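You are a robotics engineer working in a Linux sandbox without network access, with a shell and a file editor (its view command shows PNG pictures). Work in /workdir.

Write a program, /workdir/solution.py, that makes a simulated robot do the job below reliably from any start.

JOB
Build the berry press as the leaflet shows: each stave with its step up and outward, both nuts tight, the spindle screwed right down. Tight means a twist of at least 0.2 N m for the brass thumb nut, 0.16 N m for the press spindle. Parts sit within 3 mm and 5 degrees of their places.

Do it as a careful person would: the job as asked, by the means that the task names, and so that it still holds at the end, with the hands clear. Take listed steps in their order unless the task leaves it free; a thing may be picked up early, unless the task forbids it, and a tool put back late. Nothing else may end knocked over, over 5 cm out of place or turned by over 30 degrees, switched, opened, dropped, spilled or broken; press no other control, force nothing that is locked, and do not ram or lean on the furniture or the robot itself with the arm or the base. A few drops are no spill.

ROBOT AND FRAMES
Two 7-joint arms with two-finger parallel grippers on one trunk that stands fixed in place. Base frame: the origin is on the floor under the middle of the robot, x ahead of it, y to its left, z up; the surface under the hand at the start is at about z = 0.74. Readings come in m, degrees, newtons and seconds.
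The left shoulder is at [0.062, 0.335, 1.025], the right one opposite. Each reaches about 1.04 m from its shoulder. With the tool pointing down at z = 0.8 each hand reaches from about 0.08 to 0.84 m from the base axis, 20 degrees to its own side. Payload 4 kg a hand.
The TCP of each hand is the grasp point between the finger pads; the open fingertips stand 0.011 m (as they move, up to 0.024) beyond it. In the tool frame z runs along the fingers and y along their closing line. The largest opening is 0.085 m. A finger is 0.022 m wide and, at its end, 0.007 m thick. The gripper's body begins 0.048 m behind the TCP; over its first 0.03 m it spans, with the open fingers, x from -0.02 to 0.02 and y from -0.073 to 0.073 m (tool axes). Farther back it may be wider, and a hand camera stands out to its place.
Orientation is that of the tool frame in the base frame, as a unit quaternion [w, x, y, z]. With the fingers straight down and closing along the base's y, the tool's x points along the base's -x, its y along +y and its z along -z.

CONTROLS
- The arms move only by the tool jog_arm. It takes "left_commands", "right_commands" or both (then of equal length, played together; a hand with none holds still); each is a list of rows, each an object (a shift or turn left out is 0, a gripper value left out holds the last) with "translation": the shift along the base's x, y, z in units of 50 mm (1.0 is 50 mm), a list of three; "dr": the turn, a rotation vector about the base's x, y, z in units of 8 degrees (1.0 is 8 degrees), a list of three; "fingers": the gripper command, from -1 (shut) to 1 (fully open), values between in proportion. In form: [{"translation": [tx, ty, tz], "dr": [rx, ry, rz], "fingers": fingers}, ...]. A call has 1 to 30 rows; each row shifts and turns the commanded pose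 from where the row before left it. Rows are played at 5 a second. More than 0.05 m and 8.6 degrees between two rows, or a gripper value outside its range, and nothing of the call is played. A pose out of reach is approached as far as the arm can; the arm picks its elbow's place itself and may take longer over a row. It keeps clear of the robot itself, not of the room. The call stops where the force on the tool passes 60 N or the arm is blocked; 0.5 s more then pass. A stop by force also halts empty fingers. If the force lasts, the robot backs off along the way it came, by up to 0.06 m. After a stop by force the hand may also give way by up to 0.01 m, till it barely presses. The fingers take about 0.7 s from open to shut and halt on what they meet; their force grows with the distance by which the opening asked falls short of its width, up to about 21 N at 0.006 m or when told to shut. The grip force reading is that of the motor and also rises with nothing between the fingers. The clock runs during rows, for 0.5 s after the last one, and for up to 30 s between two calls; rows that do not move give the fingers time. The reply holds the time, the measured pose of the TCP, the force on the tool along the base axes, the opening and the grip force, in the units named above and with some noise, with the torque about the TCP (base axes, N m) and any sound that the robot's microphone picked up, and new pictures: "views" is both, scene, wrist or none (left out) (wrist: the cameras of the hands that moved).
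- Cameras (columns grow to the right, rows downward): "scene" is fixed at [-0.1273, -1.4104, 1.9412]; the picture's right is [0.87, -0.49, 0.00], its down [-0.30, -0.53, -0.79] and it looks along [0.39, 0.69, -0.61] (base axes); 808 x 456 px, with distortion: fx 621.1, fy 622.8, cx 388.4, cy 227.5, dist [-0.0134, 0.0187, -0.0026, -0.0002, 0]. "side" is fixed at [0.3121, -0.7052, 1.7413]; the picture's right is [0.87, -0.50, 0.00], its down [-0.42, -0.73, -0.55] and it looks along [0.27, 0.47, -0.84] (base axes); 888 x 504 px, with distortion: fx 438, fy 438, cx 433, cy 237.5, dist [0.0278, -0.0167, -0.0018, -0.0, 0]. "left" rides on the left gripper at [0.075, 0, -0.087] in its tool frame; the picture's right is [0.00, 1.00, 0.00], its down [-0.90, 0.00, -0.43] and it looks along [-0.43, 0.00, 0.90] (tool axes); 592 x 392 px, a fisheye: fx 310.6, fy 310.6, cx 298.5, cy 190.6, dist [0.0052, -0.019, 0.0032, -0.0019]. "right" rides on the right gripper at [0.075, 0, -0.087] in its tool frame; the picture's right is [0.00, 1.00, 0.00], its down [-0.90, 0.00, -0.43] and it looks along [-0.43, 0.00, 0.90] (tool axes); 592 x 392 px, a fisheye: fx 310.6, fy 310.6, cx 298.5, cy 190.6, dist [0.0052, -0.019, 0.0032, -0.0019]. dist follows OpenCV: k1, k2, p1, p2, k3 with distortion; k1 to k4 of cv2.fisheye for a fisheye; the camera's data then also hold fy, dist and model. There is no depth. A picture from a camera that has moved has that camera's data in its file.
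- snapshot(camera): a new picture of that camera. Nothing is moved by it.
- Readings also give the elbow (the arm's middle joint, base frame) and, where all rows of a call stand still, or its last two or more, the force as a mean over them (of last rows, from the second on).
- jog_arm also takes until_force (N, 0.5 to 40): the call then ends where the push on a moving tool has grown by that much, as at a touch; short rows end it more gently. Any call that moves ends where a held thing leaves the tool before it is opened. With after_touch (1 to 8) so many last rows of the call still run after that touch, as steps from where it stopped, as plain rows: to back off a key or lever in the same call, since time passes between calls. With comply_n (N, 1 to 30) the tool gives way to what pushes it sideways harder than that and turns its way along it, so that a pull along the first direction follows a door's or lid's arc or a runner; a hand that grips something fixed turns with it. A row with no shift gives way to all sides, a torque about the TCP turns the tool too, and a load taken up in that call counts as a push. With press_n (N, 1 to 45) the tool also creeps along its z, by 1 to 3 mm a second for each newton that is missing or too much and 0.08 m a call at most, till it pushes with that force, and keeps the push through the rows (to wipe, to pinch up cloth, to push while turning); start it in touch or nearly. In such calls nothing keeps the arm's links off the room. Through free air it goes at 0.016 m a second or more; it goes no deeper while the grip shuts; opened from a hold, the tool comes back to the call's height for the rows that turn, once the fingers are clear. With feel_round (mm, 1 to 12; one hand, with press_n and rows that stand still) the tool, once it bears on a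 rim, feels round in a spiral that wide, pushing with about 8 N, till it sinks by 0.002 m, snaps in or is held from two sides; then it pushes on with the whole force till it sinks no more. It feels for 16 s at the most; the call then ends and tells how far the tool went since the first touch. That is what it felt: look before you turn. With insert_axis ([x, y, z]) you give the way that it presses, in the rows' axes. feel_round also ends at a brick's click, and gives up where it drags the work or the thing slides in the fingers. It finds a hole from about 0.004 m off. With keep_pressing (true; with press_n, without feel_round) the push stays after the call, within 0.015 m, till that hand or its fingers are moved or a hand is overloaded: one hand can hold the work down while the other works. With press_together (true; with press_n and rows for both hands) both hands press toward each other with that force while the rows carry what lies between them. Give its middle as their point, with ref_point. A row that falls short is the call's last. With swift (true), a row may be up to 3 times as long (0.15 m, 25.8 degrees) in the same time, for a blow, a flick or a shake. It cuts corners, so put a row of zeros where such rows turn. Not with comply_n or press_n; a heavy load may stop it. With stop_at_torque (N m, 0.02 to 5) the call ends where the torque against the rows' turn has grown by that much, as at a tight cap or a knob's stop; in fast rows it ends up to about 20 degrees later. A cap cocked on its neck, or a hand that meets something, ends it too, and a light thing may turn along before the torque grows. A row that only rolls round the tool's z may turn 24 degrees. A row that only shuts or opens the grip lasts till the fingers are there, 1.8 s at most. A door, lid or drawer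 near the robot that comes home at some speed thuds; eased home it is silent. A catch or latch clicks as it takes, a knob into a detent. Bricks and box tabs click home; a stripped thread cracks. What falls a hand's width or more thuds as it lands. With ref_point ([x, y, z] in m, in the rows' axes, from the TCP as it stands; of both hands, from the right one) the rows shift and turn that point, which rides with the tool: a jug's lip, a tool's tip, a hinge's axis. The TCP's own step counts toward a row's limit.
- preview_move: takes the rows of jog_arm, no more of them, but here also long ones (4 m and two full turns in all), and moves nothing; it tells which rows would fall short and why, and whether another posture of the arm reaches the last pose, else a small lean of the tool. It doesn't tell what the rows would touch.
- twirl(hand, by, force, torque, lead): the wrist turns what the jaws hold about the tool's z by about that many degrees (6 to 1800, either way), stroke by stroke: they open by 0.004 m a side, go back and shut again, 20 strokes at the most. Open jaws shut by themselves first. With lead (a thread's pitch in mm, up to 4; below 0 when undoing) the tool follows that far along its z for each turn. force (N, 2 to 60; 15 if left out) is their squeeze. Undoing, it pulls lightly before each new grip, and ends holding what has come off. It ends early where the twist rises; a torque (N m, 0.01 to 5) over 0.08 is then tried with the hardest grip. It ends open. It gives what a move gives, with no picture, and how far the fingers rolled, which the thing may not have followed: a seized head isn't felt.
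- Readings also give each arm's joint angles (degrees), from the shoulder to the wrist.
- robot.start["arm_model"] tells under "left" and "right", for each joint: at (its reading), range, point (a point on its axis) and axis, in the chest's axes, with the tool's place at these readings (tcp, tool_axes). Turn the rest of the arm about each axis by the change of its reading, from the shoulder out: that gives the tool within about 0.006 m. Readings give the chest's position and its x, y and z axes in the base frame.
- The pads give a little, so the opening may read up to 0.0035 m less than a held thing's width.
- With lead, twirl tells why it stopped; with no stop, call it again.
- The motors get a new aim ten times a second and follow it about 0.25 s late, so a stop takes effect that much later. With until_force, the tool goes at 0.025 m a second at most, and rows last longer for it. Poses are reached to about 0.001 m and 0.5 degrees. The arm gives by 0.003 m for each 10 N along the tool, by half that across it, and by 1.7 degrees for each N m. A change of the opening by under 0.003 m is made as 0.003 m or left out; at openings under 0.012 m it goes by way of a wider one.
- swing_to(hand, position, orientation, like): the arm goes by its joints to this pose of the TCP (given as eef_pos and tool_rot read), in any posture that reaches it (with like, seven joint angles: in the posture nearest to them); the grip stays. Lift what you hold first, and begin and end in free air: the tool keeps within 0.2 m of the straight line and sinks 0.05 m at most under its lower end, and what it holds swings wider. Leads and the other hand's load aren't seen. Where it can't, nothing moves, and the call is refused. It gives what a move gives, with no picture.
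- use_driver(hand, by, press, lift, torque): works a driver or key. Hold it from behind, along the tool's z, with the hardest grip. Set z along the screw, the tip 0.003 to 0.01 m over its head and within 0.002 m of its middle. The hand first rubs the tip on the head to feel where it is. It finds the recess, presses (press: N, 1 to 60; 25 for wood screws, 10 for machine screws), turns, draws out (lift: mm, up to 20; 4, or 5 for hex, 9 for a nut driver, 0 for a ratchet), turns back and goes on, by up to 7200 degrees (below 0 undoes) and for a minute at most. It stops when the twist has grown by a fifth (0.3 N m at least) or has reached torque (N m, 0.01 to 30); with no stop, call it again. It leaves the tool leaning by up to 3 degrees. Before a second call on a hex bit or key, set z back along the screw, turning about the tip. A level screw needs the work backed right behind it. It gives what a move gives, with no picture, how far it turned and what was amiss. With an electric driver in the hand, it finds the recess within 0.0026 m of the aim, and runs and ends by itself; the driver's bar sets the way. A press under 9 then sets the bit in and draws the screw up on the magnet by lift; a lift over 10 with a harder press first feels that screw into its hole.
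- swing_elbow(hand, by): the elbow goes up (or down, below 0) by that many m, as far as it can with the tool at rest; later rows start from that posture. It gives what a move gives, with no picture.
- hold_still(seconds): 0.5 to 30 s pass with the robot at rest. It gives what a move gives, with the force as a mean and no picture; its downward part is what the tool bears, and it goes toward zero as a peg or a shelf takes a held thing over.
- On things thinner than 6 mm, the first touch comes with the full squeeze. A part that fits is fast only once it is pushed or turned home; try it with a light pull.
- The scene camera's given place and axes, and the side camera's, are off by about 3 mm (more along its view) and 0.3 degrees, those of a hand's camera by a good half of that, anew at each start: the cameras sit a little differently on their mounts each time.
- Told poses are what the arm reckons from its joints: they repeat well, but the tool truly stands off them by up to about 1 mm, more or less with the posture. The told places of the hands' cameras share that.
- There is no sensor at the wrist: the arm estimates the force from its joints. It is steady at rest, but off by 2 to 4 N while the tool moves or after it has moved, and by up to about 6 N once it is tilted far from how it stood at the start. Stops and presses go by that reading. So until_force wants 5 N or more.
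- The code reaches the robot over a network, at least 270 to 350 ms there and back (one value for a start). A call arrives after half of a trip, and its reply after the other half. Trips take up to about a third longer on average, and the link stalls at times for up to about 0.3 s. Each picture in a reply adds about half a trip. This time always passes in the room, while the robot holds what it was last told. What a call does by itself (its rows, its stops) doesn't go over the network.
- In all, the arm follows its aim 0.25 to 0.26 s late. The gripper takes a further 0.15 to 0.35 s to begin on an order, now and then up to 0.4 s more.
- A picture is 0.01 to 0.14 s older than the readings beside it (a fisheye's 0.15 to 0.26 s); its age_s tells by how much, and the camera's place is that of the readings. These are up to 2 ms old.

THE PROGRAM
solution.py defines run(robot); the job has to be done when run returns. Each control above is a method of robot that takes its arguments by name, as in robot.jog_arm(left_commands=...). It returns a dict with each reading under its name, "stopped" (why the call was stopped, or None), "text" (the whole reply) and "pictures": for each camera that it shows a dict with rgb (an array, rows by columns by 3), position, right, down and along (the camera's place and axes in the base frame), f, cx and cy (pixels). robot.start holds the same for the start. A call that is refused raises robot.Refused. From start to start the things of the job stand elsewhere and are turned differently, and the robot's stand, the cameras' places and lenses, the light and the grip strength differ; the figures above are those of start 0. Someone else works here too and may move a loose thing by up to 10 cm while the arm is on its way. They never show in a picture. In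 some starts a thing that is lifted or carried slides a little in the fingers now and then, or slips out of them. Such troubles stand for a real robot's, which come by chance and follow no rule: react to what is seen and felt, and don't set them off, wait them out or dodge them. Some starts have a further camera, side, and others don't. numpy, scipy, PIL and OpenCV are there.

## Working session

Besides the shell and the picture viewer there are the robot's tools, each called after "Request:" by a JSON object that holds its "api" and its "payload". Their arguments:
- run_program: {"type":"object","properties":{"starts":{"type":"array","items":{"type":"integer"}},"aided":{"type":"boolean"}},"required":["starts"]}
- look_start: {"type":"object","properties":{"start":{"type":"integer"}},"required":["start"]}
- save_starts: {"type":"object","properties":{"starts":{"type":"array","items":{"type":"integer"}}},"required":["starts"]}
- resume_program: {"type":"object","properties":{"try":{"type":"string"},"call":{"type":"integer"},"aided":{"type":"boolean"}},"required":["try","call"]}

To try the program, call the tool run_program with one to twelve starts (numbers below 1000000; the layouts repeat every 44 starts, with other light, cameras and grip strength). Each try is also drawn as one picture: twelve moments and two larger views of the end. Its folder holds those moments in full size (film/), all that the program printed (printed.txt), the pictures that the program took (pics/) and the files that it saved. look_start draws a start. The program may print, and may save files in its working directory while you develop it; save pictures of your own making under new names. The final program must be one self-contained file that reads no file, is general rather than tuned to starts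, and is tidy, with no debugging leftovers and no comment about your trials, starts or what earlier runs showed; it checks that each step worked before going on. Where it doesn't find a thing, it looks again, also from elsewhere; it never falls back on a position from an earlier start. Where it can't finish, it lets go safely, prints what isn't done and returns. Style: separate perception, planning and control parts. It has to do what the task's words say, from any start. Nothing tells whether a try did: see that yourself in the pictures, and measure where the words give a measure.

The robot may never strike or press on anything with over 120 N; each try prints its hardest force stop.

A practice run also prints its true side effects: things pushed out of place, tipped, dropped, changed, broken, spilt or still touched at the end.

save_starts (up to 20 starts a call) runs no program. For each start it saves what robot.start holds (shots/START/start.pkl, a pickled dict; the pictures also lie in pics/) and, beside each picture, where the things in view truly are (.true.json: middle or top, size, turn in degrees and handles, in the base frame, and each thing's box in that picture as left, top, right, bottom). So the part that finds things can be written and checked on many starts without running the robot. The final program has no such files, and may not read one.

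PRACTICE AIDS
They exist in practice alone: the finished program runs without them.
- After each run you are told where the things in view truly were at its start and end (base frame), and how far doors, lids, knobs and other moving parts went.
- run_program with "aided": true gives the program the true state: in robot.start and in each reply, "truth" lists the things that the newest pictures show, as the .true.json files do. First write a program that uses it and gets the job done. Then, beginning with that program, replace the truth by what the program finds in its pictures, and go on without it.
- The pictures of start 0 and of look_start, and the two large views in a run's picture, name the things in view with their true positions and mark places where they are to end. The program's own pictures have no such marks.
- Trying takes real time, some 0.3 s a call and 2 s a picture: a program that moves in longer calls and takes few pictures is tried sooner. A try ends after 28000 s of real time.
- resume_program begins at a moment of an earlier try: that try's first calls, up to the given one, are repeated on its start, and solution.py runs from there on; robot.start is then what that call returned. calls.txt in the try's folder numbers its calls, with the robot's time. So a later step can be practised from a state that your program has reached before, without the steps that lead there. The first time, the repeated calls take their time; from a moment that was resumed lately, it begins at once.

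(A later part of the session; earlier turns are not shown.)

```bash
cd /workdir; cat src/g_skills.py
```

```text
PARK = {"left": tool_pose((0.24, 0.5, 1.08), 45), "right": tool_pose((0.24, -0.5, 1.08), -45)}
HOVER = 0.05
SEARCH = np.vstack([[(0, 0, 0)] * 2, ring(1, 0, 4), ring(1.5, 0, 4, 45), ring(2.2, 0, 8)])


class Worker:
    """The two hands' skills: getting about, looking, taking, seating and letting go."""

    def __init__(self, robot):
        self.link = Link(robot)
        self.hands = {side: Hand(self.link, side) for side in SHOULDER}
        self.scene = Scene()
        self.surveys, self.tried_grips = 0, []

    # ---- Getting about

    def partner(self, hand):
        return self.hands["left" if hand.side == "right" else "right"]

    def surroundings(self, hand):
        other = self.partner(hand)
        return np.vstack([self.scene.obstacles(), other.body.at(other.pose).surface(0.012)])

    def travel(self, hand, target):
        hand.move(*(load_route if hand.load else route)(hand.side, hand.aim, target, hand.body, self.surroundings(hand)))

    def park(self, hand):
        if gap(hand.aim, PARK[hand.side]) > 0.02:
            self.travel(hand, PARK[hand.side])
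        if np.abs(wrap(np.subtract(hand.reading("joint angles"), easy_joints(hand.side, hand.aim)))).max() > 50:
            hand.swing(PARK[hand.side])

    def use(self, side):
        """This hand, with the other one out of its way."""
        hand = self.hands[side]
        self.park(self.partner(hand))
        return hand

    def swing_clear(self, hand):
        """Parks a hand without a planned way: straight up, then by its joints."""
        hand.aim = hand.pose
        hand.go(within_reach(hand.side, raised(hand.aim, max(0.0, PARK[hand.side][2, 3] - hand.aim[2, 3]))), pace=STEADY)
        hand.swing(PARK[hand.side])

    def withdraw(self, hand):
        """Lifts a hand out of wherever it was stopped, and puts away what it still holds."""
        points = self.scene.obstacles()
        hand.aim = hand.pose
        rise = next((z for z in steps(0, 0.24, 0.02) if clearance(hand.body, raised(hand.aim, z), points) > 0.025), 0.1)
        stuck = hand.touch(rise * UP, 14, SLOW)
        hand.aim = hand.pose
        if hand.empty:
            hand.load = None
        if hand.load and stuck:
            self.let_go(hand, draw=HOVER)
        elif hand.load:
            self.put_away(hand)
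        try:
            self.park(hand)
        except Trouble:
            self.swing_clear(hand)

    def clear_hands(self):
        """Leaves both hands empty and parked."""
        for hand in sorted(self.hands.values(), key=lambda hand: hand.load is not None):
            self.withdraw(hand)

    # ---- Looking

    def survey(self):
        """Looks over the whole table with both hands, each time from other places."""
        views = []
        for side in SHOULDER:
            hand = self.use(side)
            hand.set_opening(MAX_OPENING)
            for pose in lookouts(side, self.surveys):
                if clearance(hand.body, pose, self.scene.obstacles()) > 0.021:
                    self.travel(hand, pose)
                    views.append(hand.look())
        self.surveys += 1
        self.scene.update(Survey(views))
        for name in LOOSE:
            if self.surveys > 1 and name not in self.scene.things and kind_of(name) in COLOURS:
                self.track_down(name, views)

    def track_down(self, name, views):
        """Searches for a part that has fallen, with close views of where it seems to be or else of the press."""
        looked = []
        while True:
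            found = Hunt(views, kind_of(name), self.scene.others(name), self.scene.table).find() if views else self.scene[name]
            self.scene.things.pop(name, None)
            if found is not None:
                self.scene.things[name] = found
            point = apply(self.scene["base"].pose, (0, 0, 0.05)) if found is None else middle_of(found)
            if len(looked) == 3 or any(np.linalg.norm(point - other) < 0.05 for other in looked):
                return
            looked.append(point)
            views = views + self.look_about(point)

    def look_about(self, point):
        """Close views of a point from both sides and from beyond."""
        hand = self.use(min(SHOULDER, key=lambda side: gap(frame(SHOULDER[side]), frame(point))))
        views = []
        for offset in ((0, 0.11, 0), (0.08, 0, 0), (0, -0.11, 0)):
            with contextlib.suppress(NoWay):
                views += self.look_round(hand, apply(frame(point, azimuth(hand.side, point)), offset), 0.22, (0,))
        return views

    def look_round(self, hand, point, distance=0.25, turns=(-45, 45)):
        """Views of a point with the empty hand turned these ways."""
        hand.set_opening(MAX_OPENING)
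        views = []
        for turn in turns:
            self.travel(hand, choose_viewpoint(hand.side, point, turn, distance, hand.body, self.surroundings(hand)))
            views.append(hand.look())
        return views

    def calibrate(self, hand):
        """Finds how the hand's camera sits on its mount, from the holes of the empty pan."""
        pan = self.scene["pan"]
        views = self.look_round(hand, apply(pan.pose, (0, 0, PAN_PLATE)), turns=(-85, 0, 85))
        hand.mount, pan.pose = calibrate_mount(views, pan, self.scene.others("pan"))

    def measure(self, name, views):
        """Corrects a thing's pose in the scene from close views."""
        held = [hand.carried for hand in self.hands.values() if hand.load]
        fit = locate(self.scene[name], views, self.scene.others(name) + held)
        if not fit.good(0.4):
            raise Trouble(f"the {name} is not seen where it was")
        self.scene.put(name, fit.pose)

    def measure_load(self, hand, views):
        """Corrects how the load sits in the fingers; the first view is the hand's own."""
        if hand.empty:
            raise Trouble(f"the {hand.load_name} has slipped out of the fingers")
        tool = views[0].tool
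        fit = locate_held(hand.load.at(tool @ hand.load.pose), views, self.scene.others())
        if fit.count >= 12 and fit.support < 0.25:
            raise Trouble(f"the {hand.load_name} is not seen in the fingers")
        if fit.good(0.4):
            hand.load.pose = inverse(tool) @ fit.pose

    # ---- Taking and letting go

    def reach_for(self, hand, name, grip, look=True):
        """Brings the open fingers round a thing, as a rule after a close look at it."""
        thing = self.scene[name]
        hand.set_opening(grip.opening)
        self.travel(hand, within_reach(hand.side, backed(thing.pose @ grip.pose, HOVER)))
        if look:
            self.measure(name, [hand.look()])
        pose = thing.pose @ grip.pose
        near = backed(pose, 0.022)
        hand.move(near)
        hand.settle(near)
        if hand.touch(0.022 * pose[:3, 2], 10, SLOW) and (place_of(pose) - place_of(hand.pose)) @ pose[:3, 2] > 0.003:
            hand.move(backed(hand.aim, HOVER), pace=STEADY)
            raise Trouble(f"the fingers met something on the way to the {name}")

    def close_on(self, hand, name, grip):
        hand.set_opening(0)
        if not hand.spans(grip.width):
            hand.set_opening(grip.opening)
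            hand.move(backed(hand.aim, HOVER), pace=STEADY)
            raise Trouble(f"the fingers did not get hold of the {name}")
        thing, self.scene.handled = self.scene.things.pop(name), name
        miss = inverse(hand.pose) @ thing.pose @ grip.pose
        held = frame((miss[0, 3], 0, miss[2, 3])) @ inverse(grip.pose)
        hand.load, hand.load_name, hand.grip = thing.at(held), name, grip

    def take(self, hand, name, grip):
        """Grips a thing, lifts it and sees how it sits in the fingers."""
        in_rack = name in self.scene.riders("rack")
        self.tried_grips.append((hand.side, self.scene[name].pose @ grip.pose))
        self.reach_for(hand, name, grip)
        self.close_on(hand, name, grip)
        hand.move(raised(hand.aim, 0.03), pace=0.01)
        if not in_rack:
            self.measure_load(hand, [hand.look()])

    def let_go(self, hand, pose=None, draw=0.035):
        """Opens and draws back. The scene gets the load at `pose`, else where the hand had it."""
        thing = hand.carried if pose is None else hand.load.at(pose)
        self.scene.things[hand.load_name], hand.load = thing, None
        hand.set_opening(hand.grip.loose)
        if draw:
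            hand.move(backed(hand.aim, draw), pace=0.01)

    def set_down(self, hand, spot):
        """Puts the load on the table at this pose."""
        self.travel(hand, raised(hand.pose_for(spot), 0.035))
        self.measure_load(hand, [hand.look()])
        hand.move(raised(hand.pose_for(spot), 0.015), pace=STEADY)
        hand.touch(-0.025 * UP, pace=SLOW)
        self.let_go(hand, spot, HOVER)

    def set_aside(self, name, kept_clear=np.zeros((0, 3))):
        """Moves a part to a handy, free place on the table, and stands it up if it lies."""
        for _ in range(3):
            plan = plan_move(self.scene[name], self.scene.obstacles(name), kept_clear, self.scene.table, self.tried_grips)
            if plan:
                break
            self.drag_clear(name)
        else:
            raise Trouble(f"no hand can move the {name}")
        side, grip, spot = plan
        hand, tilt = self.use(side), tilt_of(self.scene[name].pose)
        self.take(hand, name, grip)
        self.set_down(hand, spot)
        if abs(tilt_of(spot) - tilt) > 30:
            self.track_down(name, [])

    def drag_clear(self, name):
        """Draws a part that cannot be gripped where it lies toward more room, with the shut fingers pressed on it."""
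        side, pose, shift = plan_drag(self.scene[name], self.scene.obstacles(name), self.scene.table)
        hand = self.use(side)
        hand.set_opening(0)
        self.travel(hand, backed(pose, 0.03))
        if hand.touch(0.045 * pose[:3, 2], 6, SLOW):
            hand.go(shifted(hand.aim, shift), pace=0.004, press_n=6)
            self.scene.put(name, shifted(self.scene[name].pose, shift))
        hand.move(backed(hand.aim, HOVER), pace=0.01)
        self.scene.handled = name
        self.track_down(name, [])

    def put_away(self, hand):
        """Sets the load down on a free place by feel, however it may sit in the fingers by now."""
        spot = plan_put_away(hand.side, hand.load, hand.grip, self.scene.obstacles(), self.scene.table)
        self.travel(hand, within_reach(hand.side, raised(hand.pose_for(spot), 0.12)))
        with contextlib.suppress(Trouble):
            self.measure_load(hand, [hand.look()])
        hand.go(raised(hand.pose_for(spot), 0.06), pace=SLOW, until_force=8)
        hand.touch(-0.07 * UP, pace=SLOW)
        self.let_go(hand, spot, HOVER)

    def seat(self, hand, line_up, entry, enough, step=0.001):
        """Lowers the load into a close fit, trying round about where it catches.

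        `line_up()` looks and gives the load's goal. It can first catch at the height `entry`
        over that goal, and is taken to be in once it is less than `enough` over it.
        """
        for attempt, offset in enumerate(SEARCH):
            if attempt in (0, 1, 6, 10):
                goal = line_up()
            hover = raised(hand.pose_for(shifted(goal, offset * step)), entry + 0.003)
            hand.move(raised(hover, 0.003), hover, pace=0.01)
            hand.settle(hover, place_of(hand.load.pose))
            hand.touch(-(entry + 0.003 - enough + 0.004) * UP)
            if hand.carried.pose[2, 3] - goal[2, 3] < enough:
                return goal
            hand.move(raised(hand.aim, hover[2, 3] + 0.003 - hand.aim[2, 3]), pace=SLOW)
        raise Trouble(f"the {hand.load_name} does not go into its place")

    def bottom_out(self, hand, goal, slack=0.003):
        """Lowers the seated load till it rests, which has to be within `slack` of its goal."""
        for push in range(8):
            before = hand.carried.pose[2, 3] - goal[2, 3]
            hand.touch(-(before + 0.006) * UP, min(8 + 2.5 * push, 14), CREEP if push else SLOW)
            over = hand.carried.pose[2, 3] - goal[2, 3]
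            if over < 0.003 or (push >= 2 and before - over < 0.001):
                break
        if over > slack:
            raise Trouble(f"the {hand.load_name} does not go all the way down")

    def rub_on(self, hand, point):
        """Presses lightly on a point with the shut fingers and moves them in small circles."""
        hand.set_opening(0)
        above = backed(tool_pose(point, azimuth(hand.side, point)), fingertip(0) + 0.025)
        self.travel(hand, above)
        if hand.touch(-0.03 * UP, 10, SLOW):
            hand.follow([shifted(hand.aim, offset) for offset in (*ring(0.002, 0, 8), *ring(0.003, 0, 8), (0, 0, 0))], press_n=7)
        hand.move(above, pace=STEADY)

    # ---- Both hands together

    def carry(self, grips, poses, **options):
        """Both hands take the base through these poses. Gives the reason if they stopped early."""
        for first in range(0, len(poses), MAX_ROWS):
            plans = {side: rows_along(self.hands[side].aim, [pose @ grip for pose in poses[first:first + MAX_ROWS]])
                     for side, grip in grips.items()}
            stopped = self.link.call("jog_arm", **{f"{side}_commands": plans[side][0] for side in plans}, **options)["stopped"]
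            for side, hand in self.hands.items():
                hand.aim = hand.pose if stopped else plans[side][1]
            if stopped:
                return stopped
        return None

    def set_both(self, opening):
        self.link.call("jog_arm", **{f"{side}_commands": [finger_row(opening)] for side in SHOULDER})

    def carry_base(self, site):
        """Lifts the base by its two rods and sets it down at the site."""
        base = self.scene["base"]
        grips = plan_carry(base, site, self.scene.obstacles("base"))
        self.use("left")
        for side, grip in grips.items():
            self.reach_for(self.hands[side], "base", grip, look=side == "left")
        start = base.pose
        holds = {side: inverse(start) @ hand.aim for side, hand in self.hands.items()}
        count = max(2, math.ceil(gap(start, site) / 0.008), math.ceil(abs(wrap(yaw_of(site) - yaw_of(start))) / 3))
        way = ([raised(start, z) for z in steps(0, CARRY_HEIGHT, 0.006)]
               + [raised(blend(start, site, share), CARRY_HEIGHT) for share in np.linspace(0, 1, count + 1)]
               + [raised(site, z) for z in steps(0.012, CARRY_HEIGHT, 0.006)[::-1]])
        self.set_both(0)
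        stopped = "did not get hold of its rods"
        if all(hand.spans(0.008) for hand in self.hands.values()):
            stopped = self.carry(holds, way)
            now = self.hands["left"].aim @ inverse(holds["left"])
            self.carry(holds, [raised(now, -z) for z in steps(0, now[2, 3] - TABLE_Z + 0.003, 0.002)], until_force=10)
        now = self.hands["left"].pose @ inverse(holds["left"])
        self.scene.put("base", frame((*now[:2, 3], TABLE_Z), yaw_of(now)))
        self.set_both(grips["left"].opening)
        for hand in self.hands.values():
            hand.move(backed(hand.aim, 0.06), pace=STEADY)
        self.clear_hands()
        if stopped:
            raise Trouble(f"the hands with the base {stopped}")
```

```bash
cd /workdir; cat src/e_planning.py
```

```text
# =====================================================================================
# Planning
# =====================================================================================

SHOULDER = {"left": np.array([0.06, 0.33, 1.025]), "right": np.array([0.06, -0.33, 1.025])}
UPPER_ARM, FOREARM, WRIST_TO_TCP = 0.4208, 0.3143, 0.3095
POINTING_DOWN = np.diag([1.0, -1.0, -1.0, 1.0])


def tool_pose(position, yaw, lean=(0, 0, 0)):
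    """The tool pointing down with its camera toward `yaw`, then leant by a level rotation vector."""
    return frame(position) @ turned(lean) @ frame(yaw=yaw) @ POINTING_DOWN


def leaning(toward, angle):
    """The lean that makes the fingers point toward this bearing."""
    return angle * heading(toward - 90)


def lean_and_yaw(pose):
    axis = np.cross(-UP, pose[:3, 2])
    lean = unit(axis) * math.degrees(math.atan2(np.linalg.norm(axis), -pose[2, 2]))
    return lean, yaw_of(turned(-lean) @ pose)


def wrist_of(pose):
    return pose[:3, 3] - WRIST_TO_TCP * pose[:3, 2]


def azimuth(side, position):
    return bearing(position - SHOULDER[side])


def unwound_yaw(side, pose):
    """The tool's yaw, counted so that turning between two such values never meets the wrist's end."""
    middle = azimuth(side, wrist_of(pose))
    return middle + wrap(lean_and_yaw(pose)[1] - middle)


def line_between(side, start, end, pace):
    """Poses along a straight move, each within one row's limits of the one before."""
    lean_a, lean_b = lean_and_yaw(start)[0], lean_and_yaw(end)[0]
    yaw_a, yaw_b = unwound_yaw(side, start), unwound_yaw(side, end)
    if abs(wrap(yaw_b - yaw_a)) < 15:
        yaw_b = yaw_a + wrap(yaw_b - yaw_a)
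    turn = abs(yaw_b - yaw_a) + np.linalg.norm(lean_b - lean_a)
    way = end[:3, 3] - start[:3, 3]
    count = max(1, math.ceil(np.linalg.norm(way) / pace - 1e-6), math.ceil(turn / 8.0))
    return [tool_pose(start[:3, 3] + t * way, yaw_a + t * (yaw_b - yaw_a), lean_a + t * (lean_b - lean_a))
            for t in np.arange(1, count + 1) / count]


def easy_joints(side, pose):
    """Joint angles for this pose with the elbow straight up, near enough to choose a posture by."""
    span = wrist_of(pose) - SHOULDER[side]
    length = min(np.linalg.norm(span), UPPER_ARM + FOREARM - 1e-6)
    rise = math.degrees(math.atan2(span[2], math.hypot(span[0], span[1])))
    at_shoulder = math.acos(np.clip((UPPER_ARM ** 2 + length ** 2 - FOREARM ** 2) / (2 * UPPER_ARM * length), -1, 1))
    at_elbow = math.acos(np.clip((UPPER_ARM ** 2 + FOREARM ** 2 - length ** 2) / (2 * UPPER_ARM * FOREARM), -1, 1))
    shoulder, elbow = 90 - rise - math.degrees(at_shoulder), 180 - math.degrees(at_elbow)
    rest = inverse(frame(yaw=bearing(span)) @ turned((0, shoulder + elbow, 0))) @ pose @ frame(yaw=180)
    bend = math.degrees(math.acos(np.clip(rest[2, 2], -1, 1)))
    roll = bearing(rest[:3, 2])
    if abs(roll) > 110:
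        roll, bend = wrap(roll + 180), -bend
    twist = yaw_of(inverse(frame(yaw=roll) @ turned((0, bend, 0))) @ rest)
    sign = 1 if side == "left" else -1
    return [-sign * bearing(span), shoulder, 0.0, elbow, sign * roll, bend, sign * twist]


def strain(side, pose):
    """0 for an easy pose, growing toward the arm's limits; 1 or more where it is out of reach."""
    joints = easy_joints(side, pose)
    length = np.linalg.norm(wrist_of(pose) - SHOULDER[side])
    return max(0.0, (length - 0.66) / 0.062, (joints[3] - 130) / 14, (abs(joints[5]) - 98) / 15,
               (20 - joints[5]) / 15, (abs(joints[6]) - 120) / 45, (joints[0] - 48) / 18, (-joints[0] - 70) / 50)


def effort(side, pose):
    """How little the arm likes this pose; infinite out of reach or with the tool nearly level."""
    load = strain(side, pose) if pose[2, 2] < -0.3 else 1
    if load >= 1:
        return math.inf
    turn = wrap(lean_and_yaw(pose)[1] - azimuth(side, wrist_of(pose)))
    return load ** 2 + 0.3 * (turn / 180) ** 2 + 0.3 * ((180 - tilt_of(pose)) / 45) ** 2


def clearance(body, pose, points):
    """The least distance of a body, given in the frame of the tool at `pose`, from the points and the table."""
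    local = apply(inverse(pose), points)
    local = local[(np.abs(local[:, :2]).max(axis=1) < 0.16) & (local[:, 2] < 0.16)]
    room = body.at(pose @ body.pose).surface(0.03)[:, 2].min() - TABLE_Z
    return min(room, body.distance(local).min()) if len(local) else room


def within_reach(side, pose):
    inward = -0.01 * heading(azimuth(side, wrist_of(pose)))
    for _ in range(30):
        if np.linalg.norm(wrist_of(pose) - SHOULDER[side]) < 0.718:
            break
        pose = shifted(pose, inward)
    return pose


def eased(side, pose):
    """A pose at this height that the arm reaches; if need be, the fingers swing outward for it."""
    lean, yaw = lean_and_yaw(pose)
    outward = leaning(azimuth(side, place_of(pose)), 15)
    poses = [within_reach(side, tool_pose(place_of(pose), yaw, lean + share * (outward - lean))) for share in (0, 0.3, 0.6, 1)]
    return next((pose for pose in poses if strain(side, pose) < 1), poses[0])


CRUISE, SKIM = POST_HEIGHT + 0.015, 0.055


def at_height(body, pose, height):
    """The pose, raised or lowered till the body's lowest point is this high over the table."""
    return raised(pose, TABLE_Z + height - body.at(pose @ body.pose).surface(0.03)[:, 2].min())


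def route(side, start, end, body, points, cruise=CRUISE, margin=0.02):
    """Corners of a way from start to end that keeps the body off the points: up, across and down.
    A long way passes over all loose things, since they may have been moved."""
    def passable(a, b, room):
        return all(strain(side, pose) < 1.1 and clearance(body, pose, points) >= room
                   for pose in line_between(side, a, b, 0.015))

    def corner(pose, height):
        return eased(side, raised(pose, max(0.0, height - pose[2, 3])))

    lowest = min(start[2, 3], end[2, 3])
    cruising = max(lowest, *(at_height(body, pose, cruise)[2, 3] * (gap(start, end) > 0.15) for pose in (start, end)))
    if cruising == lowest and clearance(body, start, points) >= margin and passable(start, end, margin):
        return [end]
    near_start, near_end = (min(0.004, clearance(body, pose, points) - 0.001) for pose in (start, end))
    for room, first in ((margin, cruising), (0.4 * margin, lowest)):
        for height in np.arange(first, 1.16, 0.02):
            a, b = corner(start, height), corner(end, height)
            if (clearance(body, a, points) >= room and clearance(body, b, points) >= room and passable(a, b, room)
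                    and passable(start, a, near_start) and passable(b, end, near_end)):
                return [a, b, end]
    raise NoWay("there is no free way for the hand")


def low_route(side, stops, body, points):
    """A way along these stops that keeps low wherever the table is bare."""
    stations = [at_height(body, pose, SKIM) for a, b in zip(stops, stops[1:]) for pose in (a, *line_between(side, a, b, 0.02))]
    corners = [stops[0]]
    for free, run in itertools.groupby(stations, lambda pose: strain(side, pose) < 1 and clearance(body, pose, points) > 0.03):
        run = list(run)
        if free and gap(run[0], run[-1]) > 0.07:
            corners += route(side, corners[-1], run[0], body, points, 0) + run[2:-1:2] + run[-1:]
    return corners[1:] + route(side, corners[-1], stops[-1], body, points, 0)


def load_route(side, start, end, body, points):
    """A way for a load. It keeps low, so that a fall does little harm, and goes round what would take it far up."""
    detours = sorted((shifted(end, offset) for offset in ring(0.18, 0, 12)), key=lambda pose: gap(start, pose))
    ways = []
    for stops in ([start, end], *([start, detour, end] for detour in detours)):
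        with contextlib.suppress(NoWay):
            way = low_route(side, stops, body, points)
            ways.append((max(pose[2, 3] for pose in way) + 0.002 * len(ways), way))
            if ways[-1][0] < max(start[2, 3], end[2, 3]) + 0.11:
                break
    if not ways:
        raise NoWay("there is no free way for the load")
    return min(ways, key=lambda pair: pair[0])[1]


LOOKOUTS = ((0.36, 0.5, 30), (0.68, 0.44, 25), (0.68, 0.12, 25), (0.52, 0.28, 25), (0.36, 0.15, 30))


def lookouts(side, attempt):
    """Poses from which a hand sees its half of the table; they differ from attempt to attempt."""
    sign = 1 if side == "left" else -1
    back, aside, yaw = ((0, 0, 0), (0.04, 0.08, 25), (0.02, -0.07, -25))[attempt % 3]
    return [tool_pose((x - back * (x > 0.4), sign * (y + aside), 1.07), sign * yaw, leaning(0, lean)) for x, y, lean in LOOKOUTS]


def viewpoint(point, yaw, lean, distance):
    """The tool pose whose camera has the point in sight at this distance, clear of the fingers."""
    return tool_pose(point, yaw, lean) @ frame((0.225 * distance - 0.075, 0, 0.087 - 0.974 * distance))


def choose_viewpoint(side, point, turn, distance, body, points):
    """A viewpoint with the camera turned by `turn` from the far side of the point."""
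    toward = azimuth(side, point)
    poses = [(viewpoint(point, toward + turn, leaning(toward, lean), distance + more), more)
             for lean in (0, 12, 24, 36) for more in (0, 0.03, 0.06, 0.1)]
    for cost, pose in sorted(((effort(side, pose) + 4 * more, pose) for pose, more in poses), key=lambda pair: pair[0]):
        if math.isfinite(cost) and clearance(body, pose, points) > 0.021:
            return pose
    raise NoWay(f"the {side} hand has no room to look")


def choose_side_view(side, point, across, body, points, things):
    """A viewpoint with a low, free sight of the point, as square as may be to the bearing `across`; or None."""
    options = []
    for aside, lean, turn, distance in itertools.product(range(-75, 76, 25), (35, 45, 55), (0, -60, 60, -90, 90), (0.2, 0.25)):
        toward = azimuth(side, point) + aside
        pose = viewpoint(point, toward + turn, leaning(toward, lean), distance)
        sight = unit(point - place_of(pose @ CAMERA))
        options.append((effort(side, pose) + 2 * sight[2] ** 2 + (sight @ heading(across)) ** 2 + 2 * distance, pose))
    for cost, pose in sorted(options, key=lambda option: option[0]):
        eye = place_of(pose @ CAMERA)
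        if (math.isfinite(cost) and clearance(body, pose, points) > 0.04
                and all(thing.entries(eye, (point - eye)[None]).min() > 0.97 for thing in things)):
            return pose
    return None


class Grip:
    """A tool pose in a part's frame. The tool's axis runs through `centre`, leant about the closing
    line, and the fingertips end `beyond` it, or up to `give` less where something is in their way.
    The fingers come `play` wider than the part is there."""

    def __init__(self, centre, beyond, yaw, lean, width, play, give=0.001):
        self.pose = backed(tool_pose(centre, yaw, leaning(yaw, lean)), fingertip(width) - beyond)
        self.width, self.opening, self.loose, self.give = width, width + play, width + min(play, 0.009), give

    def purchase(self, surface):
        """How far the fingertips reach past the first of these points of the part that both pads bear on."""
        x, y, z = apply(inverse(self.pose), surface).T
        return min((fingertip(self.width) - z[(np.abs(x) < 0.0105) & (np.abs(y - side * self.width / 2) < 0.0005)]).max(initial=0)
                   for side in (-1, 1))

    def drawn_back(self, by):
        grip = copy.copy(self)
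        grip.pose, grip.give = backed(self.pose, by), self.give - by
        return grip

    def off_table(self, pose):
        """This grip of a part at `pose`, drawn back till the fingertips clear the table."""
        tool, side = pose @ self.pose, self.opening / 2 + 0.0075
        tips = apply(tool, [(x, y, fingertip(self.width)) for x in (-0.011, 0.011) for y in (-side, side)])
        return self.drawn_back(max(0.0, TABLE_Z + TIP_HEIGHT - tips[:, 2].min()) / max(-tool[2, 2], 0.01))


TIP_HEIGHT = 0.0025
ALL_ROUND = range(0, 360, 30)
LEANS = range(-180, 180, 15)
HOOP_MIDDLE = HOOP_RADIUS - HOOP_WALL / 2


def pan_grips():
    """Grips across the pan's plate. A finger is wider than a slot, so it leans and only its corner dips in."""
    depth, grips = 0.0075, []
    for yaw, lean in itertools.product(range(18, 360, 36), (30, -30, 40, -40)):
        angle = math.radians(lean)
        ahead = math.copysign(0.011, lean) * math.cos(angle) - depth / math.tan(2 * angle)
        tips = ahead * heading(yaw) + (PAN_PLATE - depth + 0.011 * abs(math.sin(angle))) * UP
        grips.append(Grip(tips, 0, yaw, lean, 0.075, 0.006))
    return grips


def fitting_grips(kind):
    """Grips with which a part can be put into its place."""
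    if kind == "pan":
        return pan_grips()
    if kind == "stave":
        return [Grip((TAB_MIDDLE, 0, STAVE_STEP + 0.003), 0, yaw, 0, 0.007, 0.012) for yaw in (-90, 90)]
    if kind == "hoop":
        return [Grip(HOOP_MIDDLE * heading(a) + 0.009 * UP, 0, a + turn, 0, HOOP_WALL, 0.012)
                for a in ALL_ROUND for turn in (-90, 90)]
    if kind == "stamp":
        return [Grip((0, 0, STAMP_HEIGHT - 0.008), 0.01, yaw, 0, 0.028, 0.014) for yaw in ALL_ROUND]
    if kind == "post":
        return [Grip((0, 0, POST_HEIGHT - 0.025), 0.01, yaw, lean, 0.03, 0.016) for yaw in ALL_ROUND for lean in (0, 20)]
    if kind == "beam":
        return [Grip(TIP_HEIGHT * UP, 0, yaw, 0, 0.034, 0.016, 0.004) for yaw in (0, 180)]
    if kind == "nut":
        return [Grip(TIP_HEIGHT * UP, 0, yaw, 0, 0.026, 0.014, 0.002) for yaw in ALL_ROUND]
    return [Grip((0, 0, 0.036), 0.006, yaw, sign * lean, 0.012, 0.012, 0.0125)
            for yaw, sign in ((0, 1), (180, -1)) for lean in (45, 52, 60, 70)]


def holds(kind):
    """Where the fingers can hold a part: each a centre, how far beyond it they reach, their yaw and the width."""
    if kind == "stave":
        return [((0, 0, z), 0.006, yaw, width) for z in (0.065, 0.045, 0.02)
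                for yaw, width in ((0, 0.02), (180, 0.02), (90, 0.012), (-90, 0.012))]
    if kind == "hoop":
        return [(HOOP_MIDDLE * heading(a) + 0.011 * UP, 0.0085, a + turn, HOOP_WALL) for a in ALL_ROUND for turn in (-90, 90)]
    if kind == "stamp":
        return [((0, 0, z), 0.01, yaw, 0.028) for z in (0.065, 0.04) for yaw in ALL_ROUND]
    if kind == "post":
        return [((0, 0, z), 0.01, yaw, 0.03) for z in (0.09, 0.062, 0.03) for yaw in ALL_ROUND]
    if kind == "beam":
        return [((x, 0, 0.011), 0.0085, yaw, 0.034) for x in (0, -0.025, 0.025) for yaw in (0, 180)]
    if kind == "nut":
        return [((0, 0, 0.01), 0.0075, yaw, 0.026) for yaw in ALL_ROUND]
    return [((0, 0, z), 0.006, yaw, width) for z, width in ((0.046, 0.012), (0.035, 0.012), (0.022, 0.012), (0.01, 0.012),
                                                           (BAR_Z, BAR_LENGTH)) for yaw in (0, 180)]


@functools.lru_cache(maxsize=None)
def moving_grips(kind):
    """Grips with which a part can be set down elsewhere. Leaning ones reach farther, and they can turn it over."""
    if kind == "pan":
        return pan_grips()
    part, grips = Thing(kind, np.eye(4)), []
    coarse, fine = part.surface(0.005), part.surface(0.0015)
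    asides = (0, -0.005, 0.005, -0.009, 0.009) if kind == "nut" else (0,)
    for (centre, beyond, yaw, width), lean, aside, play in itertools.product(holds(kind), LEANS, asides, (0.014, 0.007)):
        grip = Grip(centre, beyond, yaw, lean, width, play)
        grip.pose = grip.pose @ frame((aside, 0, 0))
        grip.give = min(0.0125, grip.purchase(fine) - 0.004)
        if grip.give >= 0 and gripper(grip.pose, grip.opening).distance(coarse).min() > 0.002:
            grips.append(grip)
    return grips


def has_room(pose, opening, points, room=0.003):
    """Whether the hand can stand at this pose and come to it along its axis."""
    hand = gripper(np.eye(4), opening)
    return all(clearance(hand, backed(pose, by), points) >= (room if by else 0.5 * room) for by in (0, 0.02, 0.05))


def choose_goal(side, grip, goals, rise, points, extras=0.0, turn=0.0):
    """The index of the easiest goal for a part in this grip, and its cost. The part comes down
    by `rise` and is then turned by `turn` about its axis."""
    costs = np.array([max(effort(side, pose @ grip.pose) for pose in (raised(goal, rise), goal, goal @ frame(yaw=turn)))
                      for goal in goals])
    costs += extras
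    for index in np.argsort(costs):
        pose = goals[index] @ grip.pose
        if math.isfinite(costs[index]) and all(has_room(raised(pose, by), grip.loose, points) for by in (0, 0.04, 0.09)):
            return index, costs[index]
    return None, math.inf


def choose_grip(thing, grips, points, follow_up, tried):
    """The hand and grip that take the thing most easily. `follow_up(side, grip)` is the cost of what comes after.
    A grip costs more for each like one that has been `tried`, given as a side and a tool pose."""
    options = []
    for side, full in itertools.product(SHOULDER, grips):
        grip = full.off_table(thing.pose)
        if grip.give >= 0:
            pose = thing.pose @ grip.pose
            like = sum(hand == side and gap(pose, other) < 0.012 and np.linalg.norm(rotation_between(pose, other)) < 12
                       for hand, other in tried)
            options.append((max(effort(side, pose), effort(side, raised(pose, 0.03))) + 20 * (full.give - grip.give)
                            + 20 * max(0.0, 0.012 - grip.opening + grip.width) + 0.5 * like
                            + 0.7 * (strain(side, within_reach(side, raised(pose, 0.2))) > 1.05), side, grip))
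    best, weighed = (math.inf, None, None), 0
    for cost, side, deepest in sorted(options, key=lambda option: option[0]):
        if cost >= best[0] or weighed >= 24:
            break
        for back in np.arange(0, deepest.give + 1e-6, 0.003):
            grip = deepest.drawn_back(back)
            pose = thing.pose @ grip.pose
            if has_room(pose, grip.opening, points):
                cramped = max(0.0, 0.012 - gripper(pose, grip.opening).distance(points).min()) / 0.03
                total = cost + 20 * back + cramped + follow_up(side, grip)
                weighed += math.isfinite(total)
                if total < best[0]:
                    best = (total, side, grip)
                break
    return best[1:]


def handy_rests(kind):
    """How a part is best set down: the usual way, else on its side, which is halfway there, else upside down."""
    groups = [[pose for rest in REST_POSES[kind][1:] if low < tilt_of(rest) < low + 60 for pose in turns_of(rest, kind)]
              for low in (60, 150)]
    return [REST_POSES[kind][:1], *filter(None, groups)]


def free_spots(side, thing, rests, points, table, count=4):
    """Handy poses on the bare table for a thing in one of these rests, and what each costs.
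    A part on its side lies across the arm's way, so that the hand can lean toward either end of it."""
    places = CELLS[::7, ::7].reshape(-1, 2)
    reach = np.linalg.norm(places - SHOULDER[side][:2], axis=1)
    places, reach = (values[(reach > 0.3) & (reach < 0.62)] for values in (places, reach))
    tree, yaws, costs = cKDTree(points[:, :2]), np.array(ALL_ROUND), []
    roomy = 0.07 if rests[0] is REST_POSES[thing.kind][0] else 0.15
    for yaw in yaws:
        footprint = places[:, None] + np.unique(thing.at(frame(yaw=yaw) @ rests[0]).surface(0.02)[:, :2].round(3), axis=0)
        room = tree.query(footprint, distance_upper_bound=roomy)[0].min(axis=1)
        cost = (10 * np.maximum(0, roomy - room) + 3 * np.maximum(0, reach - 0.52)
                + 0.7 * np.linalg.norm(places - thing.pose[:2, 3], axis=1))
        away = np.degrees(np.arctan2(*(places - SHOULDER[side][:2]).T[::-1]))
        askew = np.abs(np.abs(wrap(yaw - away)) - 90) * (45 < tilt_of(rests[0]) < 135)
        costs.append(np.where((room > 0.02) & (inset(table, footprint).min(axis=1) > 0.025) & (askew < 35), cost, np.inf))
    costs, spots, extras = np.array(costs), [], []
    for _ in range(count):
        index = costs.min(axis=0).argmin()
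        for (yaw, cost), rest in itertools.product(zip(yaws, costs[:, index]), rests):
            if math.isfinite(cost):
                spots.append(frame((*places[index], TABLE_Z), yaw) @ rest)
                extras.append(cost)
        costs[:, np.linalg.norm(places - places[index], axis=1) < 0.07] = np.inf
    return spots, np.array(extras)


def plan_move(thing, points, kept_clear, table, tried):
    """Hand, grip and goal for setting a part down in a handier place, upright if that can be done; or None."""
    for rests in handy_rests(thing.kind):
        spots = {side: free_spots(side, thing, rests, np.vstack([points, kept_clear]), table) for side in SHOULDER}

        def placing(side, grip):
            return choose_goal(side, grip, spots[side][0], 0.04, points, spots[side][1])

        side, grip = choose_grip(thing, moving_grips(thing.kind), points, lambda s, g: placing(s, g)[1], tried)
        if side is not None:
            return side, grip, spots[side][0][placing(side, grip)[0]]
    return None


def plan_drag(thing, points, table):
    """A hand, a pose with its shut fingers on top of a part, and a shift that gives the part more room
    or topples a beam from its side onto its underside."""
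    surface, tree = thing.surface(0.005), cKDTree(points)
    over = surface[:, 2] - 0.2 * np.linalg.norm((surface - middle_of(thing))[:, :2], axis=1)
    tops = []
    for point in surface[np.argsort(-over)]:
        if len(tops) < 5 and all(np.linalg.norm((point - top)[:2]) > 0.015 for top in tops):
            tops.append(point)
    options = []
    for shift in (*ring(0.035, 0, 12), *ring(0.07, 0, 12)):
        start, *way, end = (tree.query(surface + share * shift)[0].min() for share in np.linspace(0, 1, 6))
        if inset(table, surface + shift).min() > 0.04:
            righting = -unit(shift) @ thing.pose[:3, 2] * (thing.kind == "beam")
            worth = 30 * min(end, 0.04) - 200 * max(0.0, start - min(way)) + righting
            options += [(0.1 * rank - worth, top, shift) for rank, top in enumerate(tops)]
    for _, top, shift in sorted(options, key=lambda option: option[0]):
        hands = [(side, backed(tool_pose(top, yaw, leaning(azimuth(side, top), lean)), fingertip(0) + 0.003))
                 for side, yaw, lean in itertools.product(SHOULDER, ALL_ROUND, (0, 20))]
        for side, pose in sorted(hands, key=lambda hand: effort(*hand)):
            if (math.isfinite(effort(side, pose) + effort(side, shifted(pose, shift)))
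                    and all(has_room(shifted(pose, share * shift), 0, points) for share in (0, 0.5, 1))):
                return side, pose, shift
    raise Trouble(f"no hand can get at the {thing.kind}")


def plan_put_away(side, load, grip, points, table):
    """A goal on the table for a part that is in the hand."""
    thing = load.at(frame(SHOULDER[side] + (0.42, 0, 0)))
    for rests in handy_rests(load.kind):
        spots, costs = free_spots(side, thing, rests, points, table)
        index = choose_goal(side, grip, spots, 0.04, points, costs)[0]
        if index is not None:
            return spots[index]
    raise Trouble(f"there is no room to put the {load.kind} down")


CARRY_HEIGHT = 0.045


def in_the_way(scene, site):
    """The things that the base would meet on its way to a site, or that would stand too close to it there."""
    base = scene["base"]
    board = Thing("base", base.pose, [Box((-0.08, 0.08), (-0.125, 0.125), (-0.1, 0.3))])
    names = []
    for name, thing in scene.things.items():
        if name == "base" or name in scene.fitted or gap(thing.pose, site) > 0.6:
            continue
        points = thing.surface(0.02)
        tall = points[:, 2].max() > TABLE_Z + CARRY_HEIGHT - 0.012
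        start = board.distance(points).min()
        passing = min(board.at(blend(base.pose, site, share)).distance(points).min() for share in (0.1, 0.2, 0.35, 0.5, 0.7, 0.85))
        if board.at(site).distance(points).min() < (0.035 if tall else 0.025) or (tall and passing < min(0.015, start - 0.002)):
            names.append(name)
    return names


def choose_site(scene):
    """Where the base is to stand so that both hands can work on it, and what has to make way for that."""
    base, options = scene["base"], []
    corners = [(x, y, 0) for x in (-0.08, 0.08) for y in (-0.125, 0.125)]
    sites = [frame((x, y, TABLE_Z), yaw_of(base.pose) + turn) for x in np.arange(0.42, 0.58, 0.01)
             for y in np.arange(-0.1, 0.101, 0.02) for turn in (0, -15, 15, -30, 30, -50, 50, -70, 70)]
    for site in [base.pose, *sites]:
        stretch = max(gap(site @ rod, frame(shoulder)) for rod in RODS for shoulder in SHOULDER.values())
        if stretch < 0.665 and inset(scene.table, apply(site, corners)).min() > 0.008:
            turn = abs(wrap(yaw_of(site) - yaw_of(base.pose)))
            options.append(((max(0.0, stretch - 0.595) / 0.035) ** 2 + 2 * gap(site, base.pose) + (turn / 60) ** 2
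                            + 0.3 * (site is not base.pose), site))
    best = (math.inf, None, None)
    for cost, site in sorted(options, key=lambda option: option[0]):
        if cost >= best[0]:
            break
        names = [] if site is base.pose else in_the_way(scene, site)
        total = cost + sum({"pan": 1.0, "block": math.inf, "rack": math.inf, "leaflet": math.inf}.get(name, 0.3) for name in names)
        if total < best[0]:
            best = (total, site, names)
    if best[1] is None:
        raise Trouble("there is no place for the base within reach")
    return best[1:]


def plan_carry(base, site, points):
    """For each hand, a grip on one of the base's rods that serves all the way to the site."""
    stations = [base.pose, raised(base.pose, CARRY_HEIGHT), raised(blend(base.pose, site, 0.5), CARRY_HEIGHT),
                raised(site, CARRY_HEIGHT)]

    def choices(side, rod):
        grips = [Grip(apply(rod, (0, 0, ROD_TOP - 0.02)), 0.025, yaw, lean, 0.008, 0.024)
                 for yaw in ALL_ROUND for lean in (0, 15, -15, 30, -30)]
        costs = [max(effort(side, pose @ grip.pose) for pose in stations) for grip in grips]
        return [(costs[k], grips[k]) for k in np.argsort(costs)[:16] if math.isfinite(costs[k])
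                and all(has_room(pose @ grips[k].pose, grips[k].opening, points, 0.012) for pose in (base.pose, site))]

    def crossing(left, right):
        return max(0.0, *((pose @ (right - left))[1, 3] for pose in stations))

    pairs = [(a[0] + b[0] + 4 * crossing(*rods), a[1], b[1]) for rods in (RODS, RODS[::-1])
             for a, b in itertools.product(choices("left", rods[0]), choices("right", rods[1]))]
    for _, left, right in sorted(pairs, key=lambda pair: pair[0]):
        if all(gripper(backed(left.pose, by), left.opening).distance(
                gripper(backed(right.pose, by), right.opening).surface(0.015)).min() > 0.05 for by in (0, 0.06)):
            return {"left": left, "right": right}
    raise Trouble("the hands cannot carry the base")
```

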